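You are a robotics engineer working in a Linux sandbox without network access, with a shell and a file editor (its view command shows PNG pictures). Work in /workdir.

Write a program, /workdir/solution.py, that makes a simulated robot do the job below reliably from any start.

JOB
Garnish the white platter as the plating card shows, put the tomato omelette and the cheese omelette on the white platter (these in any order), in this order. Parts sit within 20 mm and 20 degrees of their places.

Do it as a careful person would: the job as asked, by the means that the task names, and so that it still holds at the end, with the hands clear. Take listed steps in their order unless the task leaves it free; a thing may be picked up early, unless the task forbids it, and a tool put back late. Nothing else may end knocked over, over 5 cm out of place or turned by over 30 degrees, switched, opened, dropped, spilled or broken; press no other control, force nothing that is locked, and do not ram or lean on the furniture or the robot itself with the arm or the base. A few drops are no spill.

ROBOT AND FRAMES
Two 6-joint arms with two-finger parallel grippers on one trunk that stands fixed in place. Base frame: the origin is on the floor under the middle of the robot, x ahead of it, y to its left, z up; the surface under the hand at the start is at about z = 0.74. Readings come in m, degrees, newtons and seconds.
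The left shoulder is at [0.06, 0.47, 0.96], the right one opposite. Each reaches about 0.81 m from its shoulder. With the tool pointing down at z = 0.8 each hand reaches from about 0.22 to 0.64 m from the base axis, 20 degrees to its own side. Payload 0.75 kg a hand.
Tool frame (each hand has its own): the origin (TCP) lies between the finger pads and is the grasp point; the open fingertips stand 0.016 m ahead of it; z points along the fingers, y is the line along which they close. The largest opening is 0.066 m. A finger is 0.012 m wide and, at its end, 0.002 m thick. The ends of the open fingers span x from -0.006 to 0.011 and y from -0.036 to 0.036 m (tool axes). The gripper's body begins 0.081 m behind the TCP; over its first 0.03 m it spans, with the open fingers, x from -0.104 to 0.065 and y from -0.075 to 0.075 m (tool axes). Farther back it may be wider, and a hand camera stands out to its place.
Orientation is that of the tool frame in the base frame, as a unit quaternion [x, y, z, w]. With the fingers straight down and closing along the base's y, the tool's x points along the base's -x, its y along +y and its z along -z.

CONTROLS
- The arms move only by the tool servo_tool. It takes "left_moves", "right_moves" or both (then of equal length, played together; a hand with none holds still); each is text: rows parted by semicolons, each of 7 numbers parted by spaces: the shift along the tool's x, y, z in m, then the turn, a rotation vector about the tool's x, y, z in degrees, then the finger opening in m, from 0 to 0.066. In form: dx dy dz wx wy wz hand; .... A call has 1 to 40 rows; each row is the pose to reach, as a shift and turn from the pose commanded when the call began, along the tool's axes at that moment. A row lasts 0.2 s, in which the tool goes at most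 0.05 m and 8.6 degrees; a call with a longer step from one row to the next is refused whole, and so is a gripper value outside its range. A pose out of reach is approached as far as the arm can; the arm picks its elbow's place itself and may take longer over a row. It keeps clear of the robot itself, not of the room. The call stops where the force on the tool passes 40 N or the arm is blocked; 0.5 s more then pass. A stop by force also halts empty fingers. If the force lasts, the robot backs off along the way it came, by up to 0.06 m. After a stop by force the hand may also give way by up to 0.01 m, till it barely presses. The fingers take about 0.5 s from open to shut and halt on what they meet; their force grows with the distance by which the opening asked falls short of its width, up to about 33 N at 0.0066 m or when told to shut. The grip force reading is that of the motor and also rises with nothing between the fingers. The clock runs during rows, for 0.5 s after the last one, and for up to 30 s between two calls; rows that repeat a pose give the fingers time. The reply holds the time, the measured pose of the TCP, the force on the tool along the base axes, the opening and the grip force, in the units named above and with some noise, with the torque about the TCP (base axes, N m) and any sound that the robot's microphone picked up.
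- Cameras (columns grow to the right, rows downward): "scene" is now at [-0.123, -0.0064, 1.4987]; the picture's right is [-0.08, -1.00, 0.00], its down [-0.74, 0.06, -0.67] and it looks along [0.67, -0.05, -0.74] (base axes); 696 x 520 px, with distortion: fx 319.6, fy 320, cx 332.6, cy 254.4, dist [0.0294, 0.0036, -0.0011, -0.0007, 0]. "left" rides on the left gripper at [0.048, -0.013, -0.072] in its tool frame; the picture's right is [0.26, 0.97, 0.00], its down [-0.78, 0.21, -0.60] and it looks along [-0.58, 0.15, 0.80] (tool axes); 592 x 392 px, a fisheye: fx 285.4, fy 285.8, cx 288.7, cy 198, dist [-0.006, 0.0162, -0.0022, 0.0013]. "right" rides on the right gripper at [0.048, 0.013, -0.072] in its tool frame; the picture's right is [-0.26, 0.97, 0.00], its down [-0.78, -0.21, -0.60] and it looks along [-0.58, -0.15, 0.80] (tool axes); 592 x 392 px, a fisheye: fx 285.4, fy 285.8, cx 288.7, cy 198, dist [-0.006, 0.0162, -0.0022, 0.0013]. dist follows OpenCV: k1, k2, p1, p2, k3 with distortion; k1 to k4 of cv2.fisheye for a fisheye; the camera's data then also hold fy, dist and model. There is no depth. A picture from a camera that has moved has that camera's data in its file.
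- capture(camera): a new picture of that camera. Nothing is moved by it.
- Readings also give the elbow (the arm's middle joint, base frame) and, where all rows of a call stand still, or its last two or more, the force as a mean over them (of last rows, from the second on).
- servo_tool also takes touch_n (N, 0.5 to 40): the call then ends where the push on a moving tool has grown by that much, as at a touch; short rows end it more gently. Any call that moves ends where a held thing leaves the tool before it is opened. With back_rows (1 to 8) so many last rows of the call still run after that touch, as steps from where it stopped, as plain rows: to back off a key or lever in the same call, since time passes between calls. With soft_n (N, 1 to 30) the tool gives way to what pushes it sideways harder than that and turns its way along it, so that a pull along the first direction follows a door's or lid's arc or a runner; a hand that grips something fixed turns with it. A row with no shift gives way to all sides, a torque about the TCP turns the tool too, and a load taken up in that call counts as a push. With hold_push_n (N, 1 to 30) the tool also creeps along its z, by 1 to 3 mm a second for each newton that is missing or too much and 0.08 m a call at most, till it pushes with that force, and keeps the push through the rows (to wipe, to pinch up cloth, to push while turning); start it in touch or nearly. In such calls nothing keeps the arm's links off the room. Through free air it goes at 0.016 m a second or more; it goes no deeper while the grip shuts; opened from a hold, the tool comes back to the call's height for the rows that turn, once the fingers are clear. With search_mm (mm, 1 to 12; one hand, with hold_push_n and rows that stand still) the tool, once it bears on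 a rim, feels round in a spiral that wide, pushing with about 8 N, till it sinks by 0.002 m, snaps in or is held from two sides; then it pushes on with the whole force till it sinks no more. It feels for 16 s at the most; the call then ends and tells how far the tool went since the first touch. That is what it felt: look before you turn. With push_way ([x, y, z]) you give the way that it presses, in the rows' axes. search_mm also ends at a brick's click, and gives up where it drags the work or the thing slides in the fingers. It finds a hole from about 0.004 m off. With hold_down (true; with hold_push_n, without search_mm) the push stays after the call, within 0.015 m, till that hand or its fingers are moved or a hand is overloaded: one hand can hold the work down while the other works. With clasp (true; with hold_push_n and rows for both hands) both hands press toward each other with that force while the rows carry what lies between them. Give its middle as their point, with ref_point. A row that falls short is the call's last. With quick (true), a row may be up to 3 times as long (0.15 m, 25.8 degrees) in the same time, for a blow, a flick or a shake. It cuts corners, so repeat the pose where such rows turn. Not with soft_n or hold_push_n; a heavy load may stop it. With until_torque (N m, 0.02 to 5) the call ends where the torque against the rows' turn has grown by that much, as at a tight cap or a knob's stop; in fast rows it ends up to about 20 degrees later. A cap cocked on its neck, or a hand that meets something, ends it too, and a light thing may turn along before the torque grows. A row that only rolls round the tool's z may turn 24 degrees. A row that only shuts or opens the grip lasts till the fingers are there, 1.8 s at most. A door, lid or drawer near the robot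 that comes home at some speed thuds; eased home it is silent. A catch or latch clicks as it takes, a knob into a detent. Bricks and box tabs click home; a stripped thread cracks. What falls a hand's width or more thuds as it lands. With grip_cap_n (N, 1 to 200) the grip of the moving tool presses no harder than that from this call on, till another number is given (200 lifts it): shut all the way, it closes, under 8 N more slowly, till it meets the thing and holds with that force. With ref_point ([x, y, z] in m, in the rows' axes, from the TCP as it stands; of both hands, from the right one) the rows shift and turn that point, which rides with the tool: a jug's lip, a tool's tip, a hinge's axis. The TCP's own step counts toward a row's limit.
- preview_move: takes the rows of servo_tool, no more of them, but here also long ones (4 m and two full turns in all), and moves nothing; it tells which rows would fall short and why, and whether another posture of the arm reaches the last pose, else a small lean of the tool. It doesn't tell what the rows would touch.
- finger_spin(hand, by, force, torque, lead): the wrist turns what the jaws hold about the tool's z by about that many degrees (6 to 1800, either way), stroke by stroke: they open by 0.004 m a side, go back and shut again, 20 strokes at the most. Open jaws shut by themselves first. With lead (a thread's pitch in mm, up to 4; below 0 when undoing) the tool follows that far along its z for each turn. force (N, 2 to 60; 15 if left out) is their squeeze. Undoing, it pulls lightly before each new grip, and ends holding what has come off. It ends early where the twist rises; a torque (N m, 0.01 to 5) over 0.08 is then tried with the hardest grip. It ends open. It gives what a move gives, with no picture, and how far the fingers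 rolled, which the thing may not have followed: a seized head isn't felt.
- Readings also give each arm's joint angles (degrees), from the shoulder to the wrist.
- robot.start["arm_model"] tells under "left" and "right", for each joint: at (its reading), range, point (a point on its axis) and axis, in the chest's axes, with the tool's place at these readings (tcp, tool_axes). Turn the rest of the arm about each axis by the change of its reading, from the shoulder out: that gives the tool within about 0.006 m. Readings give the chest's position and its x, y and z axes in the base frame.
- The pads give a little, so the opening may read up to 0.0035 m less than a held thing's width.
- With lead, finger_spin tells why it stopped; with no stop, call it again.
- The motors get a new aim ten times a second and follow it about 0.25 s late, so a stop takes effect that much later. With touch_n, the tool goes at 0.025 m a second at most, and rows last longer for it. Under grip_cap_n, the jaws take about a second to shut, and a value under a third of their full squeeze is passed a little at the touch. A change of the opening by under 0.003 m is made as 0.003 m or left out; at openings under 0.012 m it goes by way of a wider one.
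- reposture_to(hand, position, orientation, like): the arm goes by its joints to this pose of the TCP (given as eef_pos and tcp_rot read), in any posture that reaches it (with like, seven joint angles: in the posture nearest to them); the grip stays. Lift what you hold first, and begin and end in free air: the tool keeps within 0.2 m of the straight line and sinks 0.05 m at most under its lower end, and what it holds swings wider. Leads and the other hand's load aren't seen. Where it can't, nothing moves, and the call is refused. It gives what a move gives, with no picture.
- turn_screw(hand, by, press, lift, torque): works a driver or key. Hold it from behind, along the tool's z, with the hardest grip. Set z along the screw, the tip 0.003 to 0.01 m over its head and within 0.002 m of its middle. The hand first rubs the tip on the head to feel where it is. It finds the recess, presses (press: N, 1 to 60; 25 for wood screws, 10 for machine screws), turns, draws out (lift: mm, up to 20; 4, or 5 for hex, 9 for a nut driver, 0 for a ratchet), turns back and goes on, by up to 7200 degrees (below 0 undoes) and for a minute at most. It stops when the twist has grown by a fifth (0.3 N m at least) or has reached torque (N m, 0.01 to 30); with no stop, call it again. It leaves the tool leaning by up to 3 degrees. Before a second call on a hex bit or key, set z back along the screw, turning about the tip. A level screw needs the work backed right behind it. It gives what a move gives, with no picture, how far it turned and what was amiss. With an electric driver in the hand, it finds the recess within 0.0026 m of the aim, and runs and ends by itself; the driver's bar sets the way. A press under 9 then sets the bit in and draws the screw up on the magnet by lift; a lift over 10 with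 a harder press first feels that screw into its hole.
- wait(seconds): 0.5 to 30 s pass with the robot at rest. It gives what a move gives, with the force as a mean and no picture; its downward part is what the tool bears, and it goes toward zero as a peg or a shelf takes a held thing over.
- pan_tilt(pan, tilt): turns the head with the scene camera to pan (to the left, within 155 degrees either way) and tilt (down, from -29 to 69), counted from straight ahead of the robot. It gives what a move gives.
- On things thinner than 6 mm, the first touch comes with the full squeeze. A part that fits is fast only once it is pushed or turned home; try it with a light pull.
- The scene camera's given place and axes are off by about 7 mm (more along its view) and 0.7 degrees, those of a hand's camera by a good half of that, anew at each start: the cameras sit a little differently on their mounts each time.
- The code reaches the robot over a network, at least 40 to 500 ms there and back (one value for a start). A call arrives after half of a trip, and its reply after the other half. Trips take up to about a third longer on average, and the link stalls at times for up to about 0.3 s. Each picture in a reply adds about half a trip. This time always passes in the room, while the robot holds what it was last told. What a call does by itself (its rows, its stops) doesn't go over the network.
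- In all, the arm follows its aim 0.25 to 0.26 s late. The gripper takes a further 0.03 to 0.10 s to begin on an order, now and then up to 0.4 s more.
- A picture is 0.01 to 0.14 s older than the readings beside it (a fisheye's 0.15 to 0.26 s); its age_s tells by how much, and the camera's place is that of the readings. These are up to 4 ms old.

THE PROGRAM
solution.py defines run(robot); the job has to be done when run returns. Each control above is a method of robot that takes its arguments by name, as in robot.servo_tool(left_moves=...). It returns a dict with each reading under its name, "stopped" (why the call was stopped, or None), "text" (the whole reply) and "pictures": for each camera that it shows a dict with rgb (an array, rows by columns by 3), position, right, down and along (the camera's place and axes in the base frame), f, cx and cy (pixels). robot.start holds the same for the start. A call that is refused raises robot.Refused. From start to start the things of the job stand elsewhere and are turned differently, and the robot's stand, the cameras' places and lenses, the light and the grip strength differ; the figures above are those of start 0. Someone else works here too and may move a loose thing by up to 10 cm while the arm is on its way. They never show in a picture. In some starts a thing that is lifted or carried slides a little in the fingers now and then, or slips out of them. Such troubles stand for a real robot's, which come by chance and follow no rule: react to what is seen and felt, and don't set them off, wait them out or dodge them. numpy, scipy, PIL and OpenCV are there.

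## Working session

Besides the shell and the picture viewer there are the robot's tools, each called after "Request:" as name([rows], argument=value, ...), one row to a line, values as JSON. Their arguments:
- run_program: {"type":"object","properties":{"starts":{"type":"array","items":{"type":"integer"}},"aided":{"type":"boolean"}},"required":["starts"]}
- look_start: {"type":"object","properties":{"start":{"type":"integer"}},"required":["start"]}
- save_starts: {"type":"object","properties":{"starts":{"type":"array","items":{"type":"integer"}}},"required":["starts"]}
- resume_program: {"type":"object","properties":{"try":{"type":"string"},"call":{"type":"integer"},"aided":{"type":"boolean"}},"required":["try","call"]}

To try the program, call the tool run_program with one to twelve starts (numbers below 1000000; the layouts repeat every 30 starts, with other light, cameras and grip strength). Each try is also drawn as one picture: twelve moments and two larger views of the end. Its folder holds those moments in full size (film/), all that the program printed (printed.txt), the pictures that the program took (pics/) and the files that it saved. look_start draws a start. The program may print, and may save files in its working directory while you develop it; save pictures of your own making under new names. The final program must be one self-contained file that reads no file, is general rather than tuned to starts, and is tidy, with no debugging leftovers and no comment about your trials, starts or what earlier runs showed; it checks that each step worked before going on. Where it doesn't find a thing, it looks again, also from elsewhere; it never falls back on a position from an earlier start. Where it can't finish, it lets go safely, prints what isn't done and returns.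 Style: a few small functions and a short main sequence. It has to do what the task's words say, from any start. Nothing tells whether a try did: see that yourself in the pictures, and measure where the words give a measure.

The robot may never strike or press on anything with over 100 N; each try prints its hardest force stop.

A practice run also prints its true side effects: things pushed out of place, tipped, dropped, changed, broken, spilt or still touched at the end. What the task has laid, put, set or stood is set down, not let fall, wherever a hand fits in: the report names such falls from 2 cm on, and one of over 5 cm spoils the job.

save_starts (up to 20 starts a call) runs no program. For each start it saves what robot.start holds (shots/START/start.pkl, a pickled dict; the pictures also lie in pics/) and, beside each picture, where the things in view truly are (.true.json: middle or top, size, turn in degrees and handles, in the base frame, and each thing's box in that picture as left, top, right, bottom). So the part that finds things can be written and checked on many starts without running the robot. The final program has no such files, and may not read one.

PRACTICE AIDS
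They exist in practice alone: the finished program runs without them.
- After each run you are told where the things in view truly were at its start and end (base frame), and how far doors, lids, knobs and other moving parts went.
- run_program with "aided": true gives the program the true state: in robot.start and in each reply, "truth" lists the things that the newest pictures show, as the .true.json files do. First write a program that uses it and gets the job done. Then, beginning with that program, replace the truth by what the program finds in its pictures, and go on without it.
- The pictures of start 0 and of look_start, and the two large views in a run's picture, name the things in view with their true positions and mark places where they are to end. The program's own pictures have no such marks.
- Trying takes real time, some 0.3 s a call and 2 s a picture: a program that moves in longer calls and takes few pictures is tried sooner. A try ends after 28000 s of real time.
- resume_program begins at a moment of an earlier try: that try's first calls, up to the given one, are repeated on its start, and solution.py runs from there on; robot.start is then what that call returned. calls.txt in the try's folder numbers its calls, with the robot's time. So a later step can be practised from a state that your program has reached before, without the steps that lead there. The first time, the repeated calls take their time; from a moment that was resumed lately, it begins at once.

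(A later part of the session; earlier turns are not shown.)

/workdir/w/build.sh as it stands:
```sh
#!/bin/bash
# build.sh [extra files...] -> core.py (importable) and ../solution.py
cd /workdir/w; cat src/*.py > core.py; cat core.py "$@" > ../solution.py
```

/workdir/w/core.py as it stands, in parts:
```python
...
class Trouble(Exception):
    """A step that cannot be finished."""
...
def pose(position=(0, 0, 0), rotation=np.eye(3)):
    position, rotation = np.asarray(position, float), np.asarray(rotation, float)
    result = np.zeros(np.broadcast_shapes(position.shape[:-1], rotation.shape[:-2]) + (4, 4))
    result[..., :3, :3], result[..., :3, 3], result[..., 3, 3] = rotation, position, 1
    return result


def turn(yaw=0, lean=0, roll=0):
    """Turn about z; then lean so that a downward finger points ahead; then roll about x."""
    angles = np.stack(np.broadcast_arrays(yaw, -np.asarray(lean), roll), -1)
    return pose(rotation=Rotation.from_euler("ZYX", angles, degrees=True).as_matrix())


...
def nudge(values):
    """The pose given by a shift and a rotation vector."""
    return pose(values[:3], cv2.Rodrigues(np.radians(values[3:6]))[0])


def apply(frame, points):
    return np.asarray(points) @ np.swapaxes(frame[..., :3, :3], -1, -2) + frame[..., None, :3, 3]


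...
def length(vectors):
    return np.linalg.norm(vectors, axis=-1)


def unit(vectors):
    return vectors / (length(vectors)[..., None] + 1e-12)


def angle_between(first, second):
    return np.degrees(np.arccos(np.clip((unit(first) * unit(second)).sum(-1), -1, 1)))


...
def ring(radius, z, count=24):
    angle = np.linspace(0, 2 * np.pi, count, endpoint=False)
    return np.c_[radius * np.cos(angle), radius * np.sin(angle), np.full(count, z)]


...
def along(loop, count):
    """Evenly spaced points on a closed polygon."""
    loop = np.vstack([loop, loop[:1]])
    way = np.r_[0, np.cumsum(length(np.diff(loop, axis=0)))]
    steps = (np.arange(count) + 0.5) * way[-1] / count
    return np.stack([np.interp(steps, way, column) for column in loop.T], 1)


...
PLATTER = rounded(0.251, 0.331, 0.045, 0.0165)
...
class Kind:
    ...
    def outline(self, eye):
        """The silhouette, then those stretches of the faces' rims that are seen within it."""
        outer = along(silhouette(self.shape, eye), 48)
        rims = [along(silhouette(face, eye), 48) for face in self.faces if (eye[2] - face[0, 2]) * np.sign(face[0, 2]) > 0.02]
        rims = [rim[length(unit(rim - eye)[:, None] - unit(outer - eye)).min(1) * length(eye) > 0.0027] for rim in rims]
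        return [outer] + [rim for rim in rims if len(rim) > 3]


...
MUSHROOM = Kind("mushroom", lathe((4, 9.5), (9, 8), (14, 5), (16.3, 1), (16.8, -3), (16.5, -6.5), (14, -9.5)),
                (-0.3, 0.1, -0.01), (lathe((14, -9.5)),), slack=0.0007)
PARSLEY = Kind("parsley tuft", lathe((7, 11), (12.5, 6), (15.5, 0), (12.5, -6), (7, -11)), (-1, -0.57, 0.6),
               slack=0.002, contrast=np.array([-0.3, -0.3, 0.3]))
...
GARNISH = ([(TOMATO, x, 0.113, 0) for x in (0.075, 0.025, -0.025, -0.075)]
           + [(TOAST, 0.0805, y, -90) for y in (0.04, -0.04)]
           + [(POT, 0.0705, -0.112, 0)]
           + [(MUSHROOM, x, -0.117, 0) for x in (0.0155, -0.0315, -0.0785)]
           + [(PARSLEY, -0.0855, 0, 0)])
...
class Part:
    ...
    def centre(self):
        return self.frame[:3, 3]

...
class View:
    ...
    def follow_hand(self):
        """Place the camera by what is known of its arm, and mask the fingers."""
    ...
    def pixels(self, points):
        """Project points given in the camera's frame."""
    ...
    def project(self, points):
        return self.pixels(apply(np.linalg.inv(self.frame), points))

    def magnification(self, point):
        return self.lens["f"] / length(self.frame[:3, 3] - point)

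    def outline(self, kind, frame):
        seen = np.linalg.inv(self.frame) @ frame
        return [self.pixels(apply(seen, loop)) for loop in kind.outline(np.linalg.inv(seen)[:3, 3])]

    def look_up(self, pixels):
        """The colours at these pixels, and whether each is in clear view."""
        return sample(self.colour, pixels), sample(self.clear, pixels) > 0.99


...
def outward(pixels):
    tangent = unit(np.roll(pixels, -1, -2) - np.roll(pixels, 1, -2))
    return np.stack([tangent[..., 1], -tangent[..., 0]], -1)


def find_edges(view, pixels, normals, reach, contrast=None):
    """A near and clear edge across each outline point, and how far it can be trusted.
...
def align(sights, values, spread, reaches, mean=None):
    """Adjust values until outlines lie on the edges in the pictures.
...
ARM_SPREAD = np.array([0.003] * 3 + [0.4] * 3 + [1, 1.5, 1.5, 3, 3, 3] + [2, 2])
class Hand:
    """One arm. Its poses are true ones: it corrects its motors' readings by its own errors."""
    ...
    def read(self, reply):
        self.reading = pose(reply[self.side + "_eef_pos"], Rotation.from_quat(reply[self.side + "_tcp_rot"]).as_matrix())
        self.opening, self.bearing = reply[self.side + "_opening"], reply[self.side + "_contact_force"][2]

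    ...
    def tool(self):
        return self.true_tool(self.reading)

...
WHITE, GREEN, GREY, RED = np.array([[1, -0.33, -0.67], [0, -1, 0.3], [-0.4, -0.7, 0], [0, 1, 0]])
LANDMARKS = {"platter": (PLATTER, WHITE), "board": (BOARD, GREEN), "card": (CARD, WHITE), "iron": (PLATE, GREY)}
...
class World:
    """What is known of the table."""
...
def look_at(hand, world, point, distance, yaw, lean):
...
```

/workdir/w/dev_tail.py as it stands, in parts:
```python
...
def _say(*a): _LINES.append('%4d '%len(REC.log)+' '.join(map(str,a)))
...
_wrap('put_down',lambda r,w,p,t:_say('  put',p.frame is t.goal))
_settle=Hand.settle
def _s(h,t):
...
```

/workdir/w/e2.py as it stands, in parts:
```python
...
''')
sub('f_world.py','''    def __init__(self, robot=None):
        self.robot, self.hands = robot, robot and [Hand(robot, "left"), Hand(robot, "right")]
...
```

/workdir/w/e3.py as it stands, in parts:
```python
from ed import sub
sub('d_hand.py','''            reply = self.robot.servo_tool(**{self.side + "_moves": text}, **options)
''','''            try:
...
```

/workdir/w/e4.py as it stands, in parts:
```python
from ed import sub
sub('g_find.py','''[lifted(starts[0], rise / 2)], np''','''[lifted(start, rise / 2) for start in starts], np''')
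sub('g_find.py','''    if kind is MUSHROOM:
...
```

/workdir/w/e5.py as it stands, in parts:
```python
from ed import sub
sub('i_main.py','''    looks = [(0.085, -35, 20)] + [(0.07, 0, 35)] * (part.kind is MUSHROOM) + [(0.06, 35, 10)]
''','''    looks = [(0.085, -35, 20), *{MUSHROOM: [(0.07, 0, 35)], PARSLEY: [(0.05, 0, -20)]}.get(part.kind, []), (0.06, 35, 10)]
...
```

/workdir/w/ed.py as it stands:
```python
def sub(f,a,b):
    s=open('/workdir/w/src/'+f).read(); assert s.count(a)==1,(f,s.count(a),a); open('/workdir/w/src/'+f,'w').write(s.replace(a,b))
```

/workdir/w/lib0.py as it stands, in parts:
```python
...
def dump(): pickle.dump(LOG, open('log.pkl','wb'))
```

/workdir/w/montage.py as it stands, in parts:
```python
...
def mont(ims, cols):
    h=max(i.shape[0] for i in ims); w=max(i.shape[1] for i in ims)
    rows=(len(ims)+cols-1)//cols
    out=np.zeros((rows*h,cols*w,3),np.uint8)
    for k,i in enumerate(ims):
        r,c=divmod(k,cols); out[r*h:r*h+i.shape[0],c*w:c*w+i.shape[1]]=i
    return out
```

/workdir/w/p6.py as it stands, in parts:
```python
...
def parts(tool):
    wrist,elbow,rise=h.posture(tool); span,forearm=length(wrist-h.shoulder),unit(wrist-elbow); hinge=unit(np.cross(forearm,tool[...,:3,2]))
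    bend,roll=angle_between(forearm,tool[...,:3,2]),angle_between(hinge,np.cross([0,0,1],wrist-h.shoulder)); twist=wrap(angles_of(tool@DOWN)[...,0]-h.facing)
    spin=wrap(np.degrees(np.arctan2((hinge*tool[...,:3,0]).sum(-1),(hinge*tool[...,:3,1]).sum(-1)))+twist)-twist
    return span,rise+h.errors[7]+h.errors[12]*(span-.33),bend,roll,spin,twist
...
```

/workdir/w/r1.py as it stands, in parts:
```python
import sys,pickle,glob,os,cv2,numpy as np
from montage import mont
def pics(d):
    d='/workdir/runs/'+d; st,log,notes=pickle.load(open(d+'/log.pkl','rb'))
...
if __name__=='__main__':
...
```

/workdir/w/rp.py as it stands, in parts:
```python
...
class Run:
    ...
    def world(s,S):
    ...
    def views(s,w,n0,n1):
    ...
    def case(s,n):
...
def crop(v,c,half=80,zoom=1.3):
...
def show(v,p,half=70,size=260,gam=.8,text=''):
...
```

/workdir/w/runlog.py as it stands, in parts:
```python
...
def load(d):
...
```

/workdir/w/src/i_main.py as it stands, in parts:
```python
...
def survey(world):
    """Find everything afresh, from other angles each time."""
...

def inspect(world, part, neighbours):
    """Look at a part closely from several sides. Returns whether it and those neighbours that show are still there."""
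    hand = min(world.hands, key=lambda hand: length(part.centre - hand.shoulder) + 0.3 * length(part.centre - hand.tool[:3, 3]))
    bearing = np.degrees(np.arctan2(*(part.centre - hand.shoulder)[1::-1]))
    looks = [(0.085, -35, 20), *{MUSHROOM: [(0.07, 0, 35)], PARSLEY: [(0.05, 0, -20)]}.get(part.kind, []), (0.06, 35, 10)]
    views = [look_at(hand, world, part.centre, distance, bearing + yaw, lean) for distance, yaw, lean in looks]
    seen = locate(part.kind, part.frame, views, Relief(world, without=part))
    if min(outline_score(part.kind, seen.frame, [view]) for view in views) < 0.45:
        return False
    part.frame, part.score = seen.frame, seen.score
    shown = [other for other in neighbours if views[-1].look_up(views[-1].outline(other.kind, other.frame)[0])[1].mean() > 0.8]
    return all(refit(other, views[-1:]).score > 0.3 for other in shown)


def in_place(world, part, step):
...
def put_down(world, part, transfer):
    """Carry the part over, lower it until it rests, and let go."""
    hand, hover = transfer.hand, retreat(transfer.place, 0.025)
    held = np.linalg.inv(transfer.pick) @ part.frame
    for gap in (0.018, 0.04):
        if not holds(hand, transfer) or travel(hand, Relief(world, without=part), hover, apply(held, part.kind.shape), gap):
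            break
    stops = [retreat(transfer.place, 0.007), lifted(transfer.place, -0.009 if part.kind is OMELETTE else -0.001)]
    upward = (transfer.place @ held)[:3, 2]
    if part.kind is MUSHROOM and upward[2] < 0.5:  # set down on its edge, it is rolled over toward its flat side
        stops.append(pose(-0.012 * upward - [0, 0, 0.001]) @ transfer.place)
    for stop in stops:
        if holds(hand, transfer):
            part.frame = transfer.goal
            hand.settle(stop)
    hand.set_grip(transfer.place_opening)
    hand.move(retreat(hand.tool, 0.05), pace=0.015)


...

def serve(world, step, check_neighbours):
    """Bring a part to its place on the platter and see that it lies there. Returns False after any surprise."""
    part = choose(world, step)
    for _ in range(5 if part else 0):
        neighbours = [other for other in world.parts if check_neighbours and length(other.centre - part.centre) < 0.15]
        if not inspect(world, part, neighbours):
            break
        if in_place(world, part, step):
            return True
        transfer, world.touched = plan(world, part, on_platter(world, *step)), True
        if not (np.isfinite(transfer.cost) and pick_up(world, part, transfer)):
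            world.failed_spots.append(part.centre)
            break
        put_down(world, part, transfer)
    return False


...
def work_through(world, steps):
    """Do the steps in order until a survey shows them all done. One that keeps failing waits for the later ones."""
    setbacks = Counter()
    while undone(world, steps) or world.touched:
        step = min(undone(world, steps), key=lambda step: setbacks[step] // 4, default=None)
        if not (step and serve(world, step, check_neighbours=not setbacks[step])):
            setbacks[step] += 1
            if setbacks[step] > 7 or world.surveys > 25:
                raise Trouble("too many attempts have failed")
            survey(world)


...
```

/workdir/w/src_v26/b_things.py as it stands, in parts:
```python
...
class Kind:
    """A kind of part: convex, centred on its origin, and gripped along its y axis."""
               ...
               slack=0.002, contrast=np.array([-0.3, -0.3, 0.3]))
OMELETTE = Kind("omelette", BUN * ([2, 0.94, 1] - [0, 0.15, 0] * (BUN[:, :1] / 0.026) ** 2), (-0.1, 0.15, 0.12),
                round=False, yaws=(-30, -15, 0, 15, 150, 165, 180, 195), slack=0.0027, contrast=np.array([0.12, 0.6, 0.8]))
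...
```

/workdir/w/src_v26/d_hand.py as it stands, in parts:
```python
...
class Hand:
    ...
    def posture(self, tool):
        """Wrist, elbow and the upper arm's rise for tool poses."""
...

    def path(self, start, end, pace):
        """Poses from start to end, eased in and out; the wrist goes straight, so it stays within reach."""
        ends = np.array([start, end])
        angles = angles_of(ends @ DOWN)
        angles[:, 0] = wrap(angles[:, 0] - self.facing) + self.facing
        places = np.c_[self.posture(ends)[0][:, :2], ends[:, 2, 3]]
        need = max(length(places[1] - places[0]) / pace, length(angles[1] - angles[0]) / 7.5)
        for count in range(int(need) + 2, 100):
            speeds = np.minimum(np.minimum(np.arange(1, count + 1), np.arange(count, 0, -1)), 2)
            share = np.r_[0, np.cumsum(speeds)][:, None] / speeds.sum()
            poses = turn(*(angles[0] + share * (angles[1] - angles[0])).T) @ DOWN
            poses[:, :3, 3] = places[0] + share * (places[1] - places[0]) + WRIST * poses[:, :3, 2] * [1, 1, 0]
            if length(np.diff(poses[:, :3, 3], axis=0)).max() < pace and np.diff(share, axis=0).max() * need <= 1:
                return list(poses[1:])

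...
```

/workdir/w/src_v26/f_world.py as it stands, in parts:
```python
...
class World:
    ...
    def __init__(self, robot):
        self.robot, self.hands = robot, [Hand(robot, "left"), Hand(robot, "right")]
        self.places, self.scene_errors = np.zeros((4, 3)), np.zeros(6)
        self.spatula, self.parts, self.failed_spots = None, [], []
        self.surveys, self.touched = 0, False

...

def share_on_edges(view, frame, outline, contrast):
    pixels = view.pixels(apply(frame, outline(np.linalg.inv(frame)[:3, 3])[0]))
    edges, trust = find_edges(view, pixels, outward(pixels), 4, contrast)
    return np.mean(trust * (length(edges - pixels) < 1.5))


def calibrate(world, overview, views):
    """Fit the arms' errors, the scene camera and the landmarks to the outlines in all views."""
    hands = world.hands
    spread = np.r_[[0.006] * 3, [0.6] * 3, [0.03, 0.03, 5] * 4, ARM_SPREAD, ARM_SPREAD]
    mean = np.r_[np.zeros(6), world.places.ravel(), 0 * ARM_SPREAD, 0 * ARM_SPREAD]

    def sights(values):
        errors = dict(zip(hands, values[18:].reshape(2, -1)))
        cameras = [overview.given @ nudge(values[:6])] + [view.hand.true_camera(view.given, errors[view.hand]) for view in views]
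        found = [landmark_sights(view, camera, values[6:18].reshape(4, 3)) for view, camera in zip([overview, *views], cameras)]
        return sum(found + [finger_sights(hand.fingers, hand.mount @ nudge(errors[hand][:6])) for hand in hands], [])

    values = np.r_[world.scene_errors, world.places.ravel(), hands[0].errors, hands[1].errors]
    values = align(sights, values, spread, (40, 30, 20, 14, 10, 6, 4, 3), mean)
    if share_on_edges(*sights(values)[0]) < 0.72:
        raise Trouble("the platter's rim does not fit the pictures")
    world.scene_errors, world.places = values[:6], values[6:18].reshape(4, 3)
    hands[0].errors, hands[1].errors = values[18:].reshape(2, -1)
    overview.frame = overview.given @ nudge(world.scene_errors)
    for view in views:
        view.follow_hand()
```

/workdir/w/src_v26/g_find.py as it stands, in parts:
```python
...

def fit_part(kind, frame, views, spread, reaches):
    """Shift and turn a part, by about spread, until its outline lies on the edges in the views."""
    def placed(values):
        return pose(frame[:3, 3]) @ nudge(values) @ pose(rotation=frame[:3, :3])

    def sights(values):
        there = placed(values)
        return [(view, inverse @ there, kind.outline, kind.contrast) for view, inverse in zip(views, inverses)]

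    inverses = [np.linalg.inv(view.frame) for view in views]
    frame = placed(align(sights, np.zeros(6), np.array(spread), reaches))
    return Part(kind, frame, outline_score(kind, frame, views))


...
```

```bash
cd /workdir/w; cat > t6.py <<'E'
from rp import *
import glob
def hits(view,camera,F):
    rim=apply(np.linalg.inv(camera)@F,along(PLATTER[::-1],120)); px=view.pixels(rim)
    cl=view.look_up(px)[1]; slack=1+0.002*view.lens['f']/length(rim).min()
    e,t=find_edges(view,px,outward(px),round(1+1.5*slack),WHITE)
    return (t*(length(e-px)<slack))[cl]
def one(d):
    R=Run(d); out=[]
    for n in R.notes:
        if n[0]=='inspect':
            w,V,p=R.case(n)
            row=[]
            for s in [(0,0,0),(0.02,0,0),(0,0.02,0),(-0.03,0.04,0)]:
                h=np.concatenate([hits(v,v.frame,pose(s)@w.platter) for v in V]); row.append((len(h),h.mean() if len(h) else 1))
            on=length(p.centre[:2]-w.places[0,:2])<0.16
            out.append((d,n[2],p.kind.name,on,row))
    return out
if __name__=='__main__':
  ds=[x.split('/')[-1] for x in sorted(glob.glob('/workdir/runs/026_*'))]
  with Pool(4) as p: O=sum(p.map(one,ds),[])
  for on in (True,False):
    S=[o for o in O if o[3]==on]; A=np.array([o[4] for o in S]); print(on,len(S),'counts',np.percentile(A[:,0,0],[0,10,50,90]))
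    for k in range(4):
        m=A[:,k,0]>=25; print('  ',k,m.sum(),np.percentile(A[m,k,1],[0,1,5,25,50,75,95,100]).round(2))
    for o in sorted([o for o in S if o[4][0][0]>=15],key=lambda o:o[4][0][1])[:6]: print('     ',o[:3],o[4][0])
E
python t6.py | cut -c1-200
```

```text
True 140 counts [ 56.   63.   83.  167.4]
   0 140 [0.63 0.67 0.86 0.95 0.98 0.99 1.   1.  ]
   1 140 [0.21 0.25 0.32 0.42 0.51 0.59 0.68 0.77]
   2 140 [0.32 0.36 0.45 0.57 0.61 0.67 0.74 0.81]
   3 140 [0.11 0.11 0.15 0.2  0.25 0.29 0.34 0.37]
      ('026_start103', 237, 'tomato slice') (82, np.float64(0.6310902100101841))
      ('026_start234', 418, 'parsley tuft') (121, np.float64(0.66447325914113))
      ('026_start234', 385, 'mushroom') (186, np.float64(0.6853393353682052))
      ('026_start234', 322, 'mushroom') (117, np.float64(0.7095326066653952))
      ('026_start107', 144, 'tomato slice') (89, np.float64(0.7453325147458006))
      ('026_start234', 354, 'mushroom') (140, np.float64(0.7627831525861152))
False 135 counts [ 0.   0.  20.  86.6]
   0 61 [0.61 0.64 0.71 0.89 0.96 0.99 1.   1.  ]
   1 73 [0.   0.   0.06 0.31 0.46 0.6  0.66 0.74]
   2 62 [0.24 0.24 0.35 0.49 0.57 0.6  0.69 0.8 ]
   3 50 [0.   0.01 0.02 0.13 0.19 0.24 0.28 0.32]
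      ('026_start234', 328, 'mushroom') (88, np.float64(0.6148646737660536))
      ('026_start234', 269, 'mushroom') (164, np.float64(0.661228342040828))
      ('026_start95', 443, 'omelette') (76, np.float64(0.6757007506332899))
      ('026_start174', 319, 'mushroom') (98, np.float64(0.7068975335215123))
      ('026_start204', 557, 'omelette') (18, np.float64(0.7222222222222222))
      ('026_start269', 430, 'omelette') (78, np.float64(0.7307692307692307))
```

```bash
cd /workdir/w; cat > q6.py <<'E'
from rp import *
ims=[]
for s in (124,106,136,264,120,122,127,130):
    R=Run('027_start%d'%s); N=[n for n in R.notes if n[0]=='inspect']
    n=N[-1]; w=R.world(n[4]); V=R.views(w,n[1],n[2]); p=w.parts[n[5]]
    T=[t for t in R.log[n[2]-1][2]['truth'] if t['name']=='parsley tuft'][0]
    for v in V[1:2]:
        im,M=crop(v,p.centre,55,3); im=(255*(im/255.)**.6).astype(np.uint8); cv2.putText(im,'%d t%d y%d'%(s,T['tilt'],T['yaw']),(2,16),0,.6,(255,0,0),2); ims.append(im)
    print(s,T, angle_between(V[1].frame[:3,3]-p.centre,np.array([0,0,1])))
cv2.imwrite('m0.png',mont(ims,4))
E
python q6.py; cat x5_tail.py
```

```text
124 {'name': 'parsley tuft', 'centre': [0.31, -0.076, 0.757], 'size': [0.035, 0.033, 0.022], 'yaw': -86.0, 'tilt': 180, 'foot_top_z': [0.746, 0.768]} 4.742906747990017
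106 {'name': 'parsley tuft', 'centre': [0.308, -0.074, 0.757], 'size': [0.035, 0.033, 0.022], 'yaw': 109.0, 'tilt': 180, 'foot_top_z': [0.746, 0.768]} 5.083076078777543
136 {'name': 'parsley tuft', 'centre': [0.31, -0.074, 0.757], 'size': [0.035, 0.033, 0.022], 'yaw': 110.0, 'tilt': 180, 'foot_top_z': [0.746, 0.768]} 7.642724957275458
264 {'name': 'parsley tuft', 'centre': [0.419, -0.06, 0.757], 'size': [0.035, 0.033, 0.022], 'yaw': -149.0, 'tilt': 0, 'foot_top_z': [0.746, 0.768]} 12.895857019455839
120 {'name': 'parsley tuft', 'centre': [0.394, -0.035, 0.757], 'size': [0.035, 0.033, 0.022], 'yaw': -18.0, 'tilt': 0, 'foot_top_z': [0.746, 0.768]} 9.853219878197786
122 {'name': 'parsley tuft', 'centre': [0.328, -0.082, 0.757], 'size': [0.035, 0.033, 0.022], 'yaw': 104.0, 'tilt': 0, 'foot_top_z': [0.746, 0.768]} 6.565842733940059
127 {'name': 'parsley tuft', 'centre': [0.313, -0.068, 0.757], 'size': [0.035, 0.033, 0.022], 'yaw': -5.0, 'tilt': 0, 'foot_top_z': [0.746, 0.768]} 4.54905625537593
130 {'name': 'parsley tuft', 'centre': [0.325, -0.041, 0.757], 'size': [0.035, 0.033, 0.022], 'yaw': 18.0, 'tilt': 0, 'foot_top_z': [0.746, 0.768]} 6.575046527736513
def _run(robot):
    world=World(robot); survey(world)
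    step=GARNISH[-1]
    for k in range(3):
        if serve(world,step,False): break
        survey(world)
    p=choose(world,step)
    for yaw in (-40,40): look_at(world.hands[1],world,p.centre,.05,45+yaw,-20)
```

View /workdir/w/m0.png

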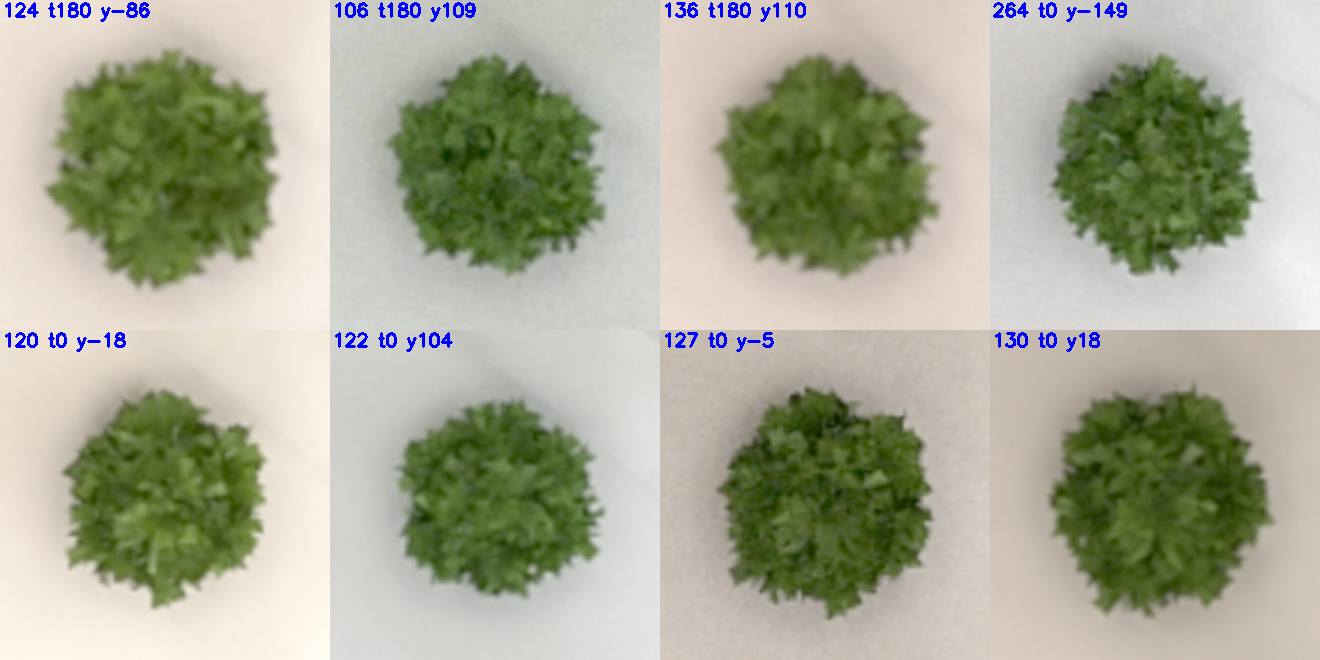

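```bash
cd /workdir/w; cat > q7.py <<'E'
from rp import *
def radii(v,c):
    ray=unit(c-v.frame[:3,3]); ax=unit(np.cross([0,1,0],-ray)); ay=np.cross(-ray,ax)
    rs=np.arange(.008,.022,.0002); d=ring(1,0,72); d=d[:,:1]*ax+d[:,1:2]*ay
    col,cl=v.look_up(v.project(c+rs[:,None,None]*d))
    g=col@PARSLEY.contrast; lo,hi=np.median(g[-5:]),np.median(g[:10])
    return np.clip((g-lo)/(hi-lo)*3-1,0,1).sum(0)*.2+8,cl.mean()
D=[]
for s in (124,106,136,264,120,122,127,130):
    R=Run('027_start%d'%s); N=[n for n in R.notes if n[0]=='inspect']
    for n in N:
        w=R.world(n[4]); p=w.parts[n[5]]
        V=R.views(w,n[1],n[2] if n is not N[-1] else len(R.log))
        for v in V:
            T=[t for t in R.log[v.call-1][2]['truth'] if t['name']=='parsley tuft']
            if not T: continue
            a=angle_between(v.frame[:3,3]-p.centre,np.array([0,0,1]))
            r,cl=radii(v,p.centre)
            if a<35 and cl>.97: D.append((s,v.call,T[0]['tilt'],T[0]['yaw'],a,length(p.centre[:2]-w.places[0,:2])<.12,r))
def spec(r):
    f=np.fft.rfft(r); f[:3]=0; f[22:]=0; return f/np.linalg.norm(f)
def corr(a,b): return np.fft.irfft(a*b.conj(),360)*180
ref=[spec(d[6]) for d in D if d[2]<10 and d[4]<14]
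T=ref[0]
for _ in range(3): T=np.mean([f*np.exp(1j*np.arange(37)*np.radians(corr(f,T).argmax())) for f in ref],0); T/=np.linalg.norm(T)
print(abs(T).round(2)[:22])
for d in D:
    f=spec(d[6]); print(*d[:4],'%.0f'%d[4],d[5],'%.2f %.2f'%(corr(f,T).max(),corr(f.conj(),T).max()))
E
python q7.py
```

```text
[0.   0.   0.   0.3  0.24 0.28 0.75 0.18 0.14 0.2  0.03 0.12 0.05 0.01
 0.12 0.2  0.11 0.11 0.06 0.12 0.04 0.08]
124 43 180 -87.0 32 False 0.66 0.58
124 45 180 -87.0 31 False 0.58 0.61
124 70 180 -86.0 5 True 0.71 0.91
124 72 180 -86.0 33 True 0.60 0.70
124 74 180 -86.0 5 True 0.67 0.91
124 76 180 -86.0 5 True 0.72 0.89
106 74 180 109.0 5 True 0.66 0.92
106 76 180 109.0 33 True 0.58 0.67
106 78 180 109.0 5 True 0.74 0.91
106 80 180 109.0 5 True 0.65 0.90
136 45 180 92.0 34 False 0.54 0.50
136 72 180 110.0 8 True 0.67 0.91
136 74 180 110.0 32 True 0.54 0.63
136 76 180 110.0 6 True 0.74 0.86
136 78 180 110.0 6 True 0.63 0.88
264 74 0 -149.0 13 True 0.91 0.69
264 76 0 -149.0 34 True 0.66 0.54
264 78 0 -149.0 7 True 0.90 0.72
264 80 0 -149.0 8 True 0.91 0.66
120 177 0 -18.0 10 True 0.96 0.75
120 179 0 -18.0 31 True 0.79 0.68
120 181 0 -18.0 5 True 0.96 0.73
120 183 0 -18.0 13 True 0.91 0.66
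122 43 0 131.0 8 False 0.94 0.71
122 45 0 131.0 32 False 0.62 0.57
122 70 0 104.0 7 True 0.87 0.73
122 72 0 104.0 30 True 0.83 0.64
122 74 0 104.0 7 True 0.93 0.72
122 76 0 104.0 7 True 0.84 0.74
127 73 0 -5.0 5 True 0.96 0.72
127 75 0 -5.0 32 True 0.76 0.68
127 77 0 -5.0 4 True 0.96 0.73
127 79 0 -5.0 4 True 0.94 0.72
130 43 0 39.0 7 False 0.87 0.69
130 45 0 39.0 29 False 0.56 0.58
130 69 0 18.0 7 True 0.97 0.71
130 71 0 18.0 31 True 0.78 0.67
130 73 0 18.0 6 True 0.97 0.71
130 75 0 18.0 5 True 0.96 0.72
```

```bash
cd /workdir/w; cat > t7.py <<'E'
import glob,json,os
seen={}
for f in glob.glob('/workdir/shots/*/pics/*scene.true.json'):
    s=int(f.split('/')[3]); T=json.load(open(f)); T=T if isinstance(T,list) else T.get('things',T)
    seen.setdefault(s%30,(s,[(t['name'][:9],t.get('tilt'),t['centre'][2]) for t in T if t.get('tilt',0)>3 and 'centre' in t and t['name'].split()[-1] in('slice','triangle','pot','mushroom','tuft')]))
for k in sorted(seen): print(k,*seen[k]) if seen[k][1] else None
print(len(seen))
E
python t7.py
```

```text
0 30 [('grilled m', 31, 0.755)]
1 31 [('tomato sl', 30, 0.756)]
3 3 [('tomato sl', 20, 0.753)]
4 4 [('toast tri', 90, 0.759), ('parsley t', 180, 0.751)]
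5 5 [('tomato sl', 27, 0.755), ('parsley t', 35, 0.757)]
6 6 [('tomato sl', 23, 0.754), ('tomato sl', 29, 0.756)]
7 7 [('tomato sl', 26, 0.755), ('toast tri', 15, 0.751)]
8 8 [('tomato sl', 22, 0.754)]
9 39 [('tomato sl', 36, 0.757), ('toast tri', 14, 0.751)]
10 10 [('blue reli', 23, 0.761)]
12 12 [('grilled m', 47, 0.756), ('grilled m', 32, 0.755)]
13 13 [('tomato sl', 32, 0.756), ('tomato sl', 23, 0.754), ('parsley t', 46, 0.757)]
16 16 [('tomato sl', 24, 0.754), ('blue reli', 26, 0.761), ('parsley t', 180, 0.751)]
17 17 [('tomato sl', 19, 0.753), ('tomato sl', 22, 0.754), ('parsley t', 34, 0.757)]
18 18 [('grilled m', 23, 0.754), ('toast tri', 17, 0.756)]
19 19 [('tomato sl', 31, 0.756), ('toast tri', 19, 0.758)]
20 20 [('tomato sl', 19, 0.753)]
21 21 [('tomato sl', 20, 0.753), ('toast tri', 30, 0.754), ('parsley t', 39, 0.757)]
22 22 [('grilled m', 32, 0.755)]
23 23 [('toast tri', 18, 0.751)]
24 24 [('grilled m', 133, 0.753)]
26 26 [('blue reli', 27, 0.761)]
27 27 [('toast tri', 15, 0.751)]
28 28 [('tomato sl', 24, 0.754), ('tomato sl', 18, 0.753), ('blue reli', 24, 0.761)]
29 29 [('tomato sl', 21, 0.753), ('tomato sl', 32, 0.756), ('grilled m', 142, 0.752)]
30
```

```bash
cd /workdir/w; cp src_v26/i_main.py src/i_main.py; cat ed.py; python - <<'E'
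from ed import sub
sub('d_hand.py','''            if length(np.diff(poses''','''            poses = self.drawn_in(poses)
            if length(np.diff(poses''')
sub('d_hand.py','''    def path(self, start, end, pace):''','''    def drawn_in(self, tools):
        """Tool poses moved toward the shoulder where they would stretch the elbow straight."""
        span = self.posture(tools)[0] - self.shoulder
        excess = np.maximum(length(span) - np.interp(tools[:, 2, 3], (0.82, 0.9), (0.602, 0.592)), 0)
        return pose(-excess[:, None] * unit(span * [1, 1, 0])) @ tools

    def path(self, start, end, pace):''')
sub('f_world.py','''def share_on_edges(view, frame, outline, contrast):
    pixels = view.pixels(apply(frame, outline(np.linalg.inv(frame)[:3, 3])[0]))
    edges, trust = find_edges(view, pixels, outward(pixels), 4, contrast)
    return np.mean(trust * (length(edges - pixels) < 1.5))
''','''def platter_fits(world, views):
    """Whether the platter's rim lies on edges in the views, if enough of it shows."""
    rim, hits = apply(world.platter, along(PLATTER[::-1], 120)), []
    for view in views:
        pixels, slack = view.project(rim), 1 + 0.002 * view.magnification(rim).max()
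        edges, trust = find_edges(view, pixels, outward(pixels), round(1 + 1.5 * slack), WHITE)
        hits.extend((trust * (length(edges - pixels) < slack))[view.look_up(pixels)[1]])
    return len(hits) < 40 or np.mean(hits) > 0.55
''')
sub('f_world.py','''    if share_on_edges(*sights(values)[0]) < 0.72:
        raise Trouble("the platter's rim does not fit the pictures")
''','')
sub('f_world.py','''    for view in views:
        view.follow_hand()
''','''    for view in views:
        view.follow_hand()
    if not all(platter_fits(world, [view]) for view in [overview, *views]):
        values[:6] = values[18:] = 0
        raise Trouble("the platter's rim does not fit the pictures")
''')
sub('i_main.py','''for view in views) < 0.45:
        return False''','''for view in views) < 0.45 or not platter_fits(world, views):
        return False''')
E
./build.sh; cat p9.py | head -40
```

```text
def sub(f,a,b):
    s=open('/workdir/w/src/'+f).read(); assert s.count(a)==1,(f,s.count(a),a); open('/workdir/w/src/'+f,'w').write(s.replace(a,b))
import pickle,numpy as np
np.set_printoptions(suppress=True,linewidth=170)
r=pickle.load(open('cal.pkl','rb')); L=lambda a:np.linalg.norm(a,axis=-1)
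E=np.array([x[2] for x in r]); D=np.array([x[3] for x in r]); S=np.array([x[4] for x in r]); O=np.array([x[5] for x in r])
print('platter vs truth',np.percentile(L(E[:,:2])*1000,[50,90,100]).round(1),np.percentile(abs(E[:,2]),[50,90,100]).round(1))
print('vs old',np.percentile(L(D[...,:2])*1000,[50,90,97,100],axis=0).round(1))
print('share new',np.percentile(S,[0,2,10,50],axis=0).round(2),sep='\n')
for x in r:
    if L(x[3][:,:2]).max()>.004 or min(x[4])<.35: print(x[0],x[1],(L(x[3][:,:2])*1000).round(),x[3][:,2].round(1),np.round(x[4],2),np.round(x[5],2))
```

```bash
cd /workdir/w; python - <<'E'
from ed import sub
sub('f_world.py','''    values = np.r_[world.scene_errors, world.places.ravel(), hands[0].errors, hands[1].errors]
    values = align(sights, values, spread, (40, 30, 20, 14, 10, 6, 4, 3), mean)
    world.scene_errors, world.places = values[:6], values[6:18].reshape(4, 3)
    hands[0].errors, hands[1].errors = values[18:].reshape(2, -1)
    overview.frame = overview.given @ nudge(world.scene_errors)
''','''    values = align(sights, np.r_[mean[:18], hands[0].errors, hands[1].errors], spread, (40, 30, 20, 14, 10, 6, 4, 3), mean)
    overview.frame, world.places = overview.given @ nudge(values[:6]), values[6:18].reshape(4, 3)
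    hands[0].errors, hands[1].errors = values[18:].reshape(2, -1)
''')
sub('f_world.py','''        values[:6] = values[18:] = 0
''','''        hands[0].errors, hands[1].errors = 0 * ARM_SPREAD, 0 * ARM_SPREAD
''')
sub('f_world.py','''        self.places, self.scene_errors = np.zeros((4, 3)), np.zeros(6)
''','''        self.places = np.zeros((len(LANDMARKS), 3))
''')
s=open('dev_tail.py').read()
s=s.replace("_settle=Hand.settle","""World.scene_errors=np.zeros(6)
_cal=calibrate
def calibrate(w,o,v):
    try: _cal(w,o,v)
    except Trouble: _say('  STOPPED calibration',[int(platter_fits(w,[x])) for x in [o,*v]]); raise
    d=np.linalg.inv(o.given)@o.frame; w.scene_errors=np.r_[d[:3,3],Rotation.from_matrix(d[:3,:3]).as_rotvec(degrees=True)]
_settle=Hand.settle""")
open('dev_tail.py','w').write(s)
E
./build.sh; cat >> q7.py <<'E'
# template of 36 radii
al=[]
for d in D:
    if d[4]>14: continue
    r=d[6] if d[2]<10 else np.roll(d[6][::-1],1)
    f=np.fft.rfft(r); f[1:3]=0; f[18:]=0; al.append(f*np.exp(1j*np.arange(37)*np.radians(corr(spec(r),T).argmax())))
m=np.fft.irfft(np.mean(al,0),72)[::2]; print(m.round(1).tolist()); print(((m-m.mean())*10).round().astype(int).tolist())
import pickle; pickle.dump(D,open('par.pkl','wb'))
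E
python q7.py | tail -2
```

```text
[14.7, 14.8, 15.9, 15.8, 15.4, 13.6, 13.5, 14.8, 15.7, 16.2, 15.7, 15.6, 14.6, 13.9, 15.2, 15.1, 15.7, 14.4, 14.0, 14.7, 15.2, 16.6, 15.6, 15.2, 14.2, 14.3, 15.3, 15.6, 14.8, 14.2, 14.3, 15.8, 15.7, 15.5, 15.1, 14.4]
[-3, -2, 8, 8, 3, -14, -15, -2, 7, 12, 6, 6, -5, -11, 2, 1, 7, -6, -10, -3, 2, 16, 6, 2, -8, -8, 3, 6, -2, -8, -8, 7, 7, 4, 1, -6]
```

```bash
cd /workdir/w; python - <<'E'
from ed import sub
sub('b_things.py','''OMELETTE = Kind(''','''# How far the lobes of an upright parsley tuft stand out, every 10 degrees counterclockwise.
LOBES = (-3, -2, 8, 8, 3, -14, -15, -2, 7, 12, 6, 6, -5, -11, 2, 1, 7, -6,
         -10, -3, 2, 16, 6, 2, -8, -8, 3, 6, -2, -8, -8, 7, 7, 4, 1, -6)
OMELETTE = Kind(''')
sub('g_find.py','''def fit_part(''','''def upside_down(parsley, view):
    """Whether the parsley's lobes are mirrored in a view from straight above."""
    spokes = parsley.centre + np.arange(0.008, 0.022, 0.0002)[:, None, None] * ring(1, 0, 144)
    green = view.look_up(view.project(spokes))[0] @ PARSLEY.contrast
    radii = (green > (np.median(green[:10]) + np.median(green[-5:])) / 2).sum(0)
    seen, known = (unit(np.fft.rfft(lobes)[3:18]) for lobes in (radii, LOBES))
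    upright, mirrored = (np.fft.fft(np.r_[0, 0, 0, seen * each], 360).real.max() for each in (known.conj(), known))
    return mirrored > max(upright, 0.8)


def fit_part(''')
E
./build.sh; cat > q8.py <<'E'
from rp import *
import inspect as I
src=I.getsource(core.upside_down).replace('return mirrored > max(upright, 0.8)','return upright,mirrored'); exec(src)
for s in (124,106,136,264,120,122,127,130):
    R=Run('027_start%d'%s); N=[n for n in R.notes if n[0]=='inspect']; out=[]
    for n in N:
        w=R.world(n[4]); p=w.parts[n[5]]
        for v in R.views(w,n[1],n[2] if n is not N[-1] else len(R.log)):
            a=angle_between(v.frame[:3,3]-p.centre,np.array([0,0,1]))
            if a<25: out.append('%d: %.2f %.2f'%(a,*upside_down(p,v)))
    print(s,' | '.join(out))
E
sed -i 's/import inspect as I/import importlib; I=importlib.import_module("inspect")/' q8.py; python q8.py
```

```text
124 4: 0.74 0.95 | 4: 0.73 0.95 | 4: 0.76 0.93
106 5: 0.72 0.96 | 5: 0.76 0.95 | 5: 0.68 0.95
136 7: 0.72 0.96 | 6: 0.77 0.91 | 5: 0.67 0.92
264 12: 0.92 0.69 | 6: 0.89 0.74 | 7: 0.92 0.69
120 9: 0.95 0.75 | 5: 0.95 0.73 | 12: 0.92 0.70
122 7: 0.94 0.75 | 6: 0.89 0.76 | 6: 0.94 0.74 | 6: 0.85 0.77
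127 4: 0.94 0.72 | 3: 0.95 0.72 | 3: 0.93 0.72
130 6: 0.89 0.72 | 6: 0.95 0.70 | 5: 0.96 0.72 | 5: 0.95 0.72
```

```bash
cd /workdir/w; python - <<'E'
from ed import sub
sub('i_main.py','''def inspect(world, part, neighbours):
    """Look at a part closely from several sides. Returns whether it and those neighbours that show are still there."""
    hand = min(world.hands, key=lambda hand: length(part.centre - hand.shoulder) + 0.3 * length(part.centre - hand.tool[:3, 3]))
    bearing = np.degrees(np.arctan2(*(part.centre - hand.shoulder)[1::-1]))
    looks = [(0.085, -35, 20)] + [(0.07, 0, 35)] * (part.kind is MUSHROOM) + [(0.06, 35, 10)]
    views = [look_at(hand, world, part.centre, distance, bearing + yaw, lean) for distance, yaw, lean in looks]
''','''def close_views(world, part, looks):
    """Views of a part by the nearest hand, each from a distance, yaw and lean."""
    hand = min(world.hands, key=lambda hand: length(part.centre - hand.shoulder) + 0.3 * length(part.centre - hand.tool[:3, 3]))
    bearing = np.degrees(np.arctan2(*(part.centre - hand.shoulder)[1::-1]))
    return [look_at(hand, world, part.centre, distance, bearing + yaw, lean) for distance, yaw, lean in looks]


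def inspect(world, part, neighbours):
    """Look at a part closely. Returns whether it is still there, and the platter and neighbours too if they show."""
    views = close_views(world, part, [(0.085, -35, 20)] + [(0.07, 0, 35)] * (part.kind is MUSHROOM) + [(0.06, 35, 10)])
''')
sub('i_main.py','''def serve(world, step, check_neighbours):''','''def serve(world, step, setbacks):''')
sub('i_main.py','''if check_neighbours and length''','''if not setbacks and length''')
sub('i_main.py','''        if in_place(world, part, step):
            return True
''','''        if in_place(world, part, step):
            if part.kind is not PARSLEY or setbacks > 2 or not upside_down(part, *close_views(world, part, [(0.05, 0, -20)])):
                return True
            part.frame = part.frame @ turn(0, 180)
''')
sub('i_main.py','''check_neighbours=not setbacks[step]''','''setbacks[step]''')
sub('i_main.py','''    if part.kind is MUSHROOM and upward[2] < 0.5:''','''    if part.kind in (MUSHROOM, PARSLEY) and upward[2] < 0.5:''')
E
cat > x5_tail.py <<'E'
def _run(robot):
    world=World(robot); survey(world)
    step=GARNISH[-1]
    for k in range(3):
        if serve(world,step,k): break
        survey(world)
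E
./build.sh dev_tail.py x5_tail.py
```

```text
(no output)
```

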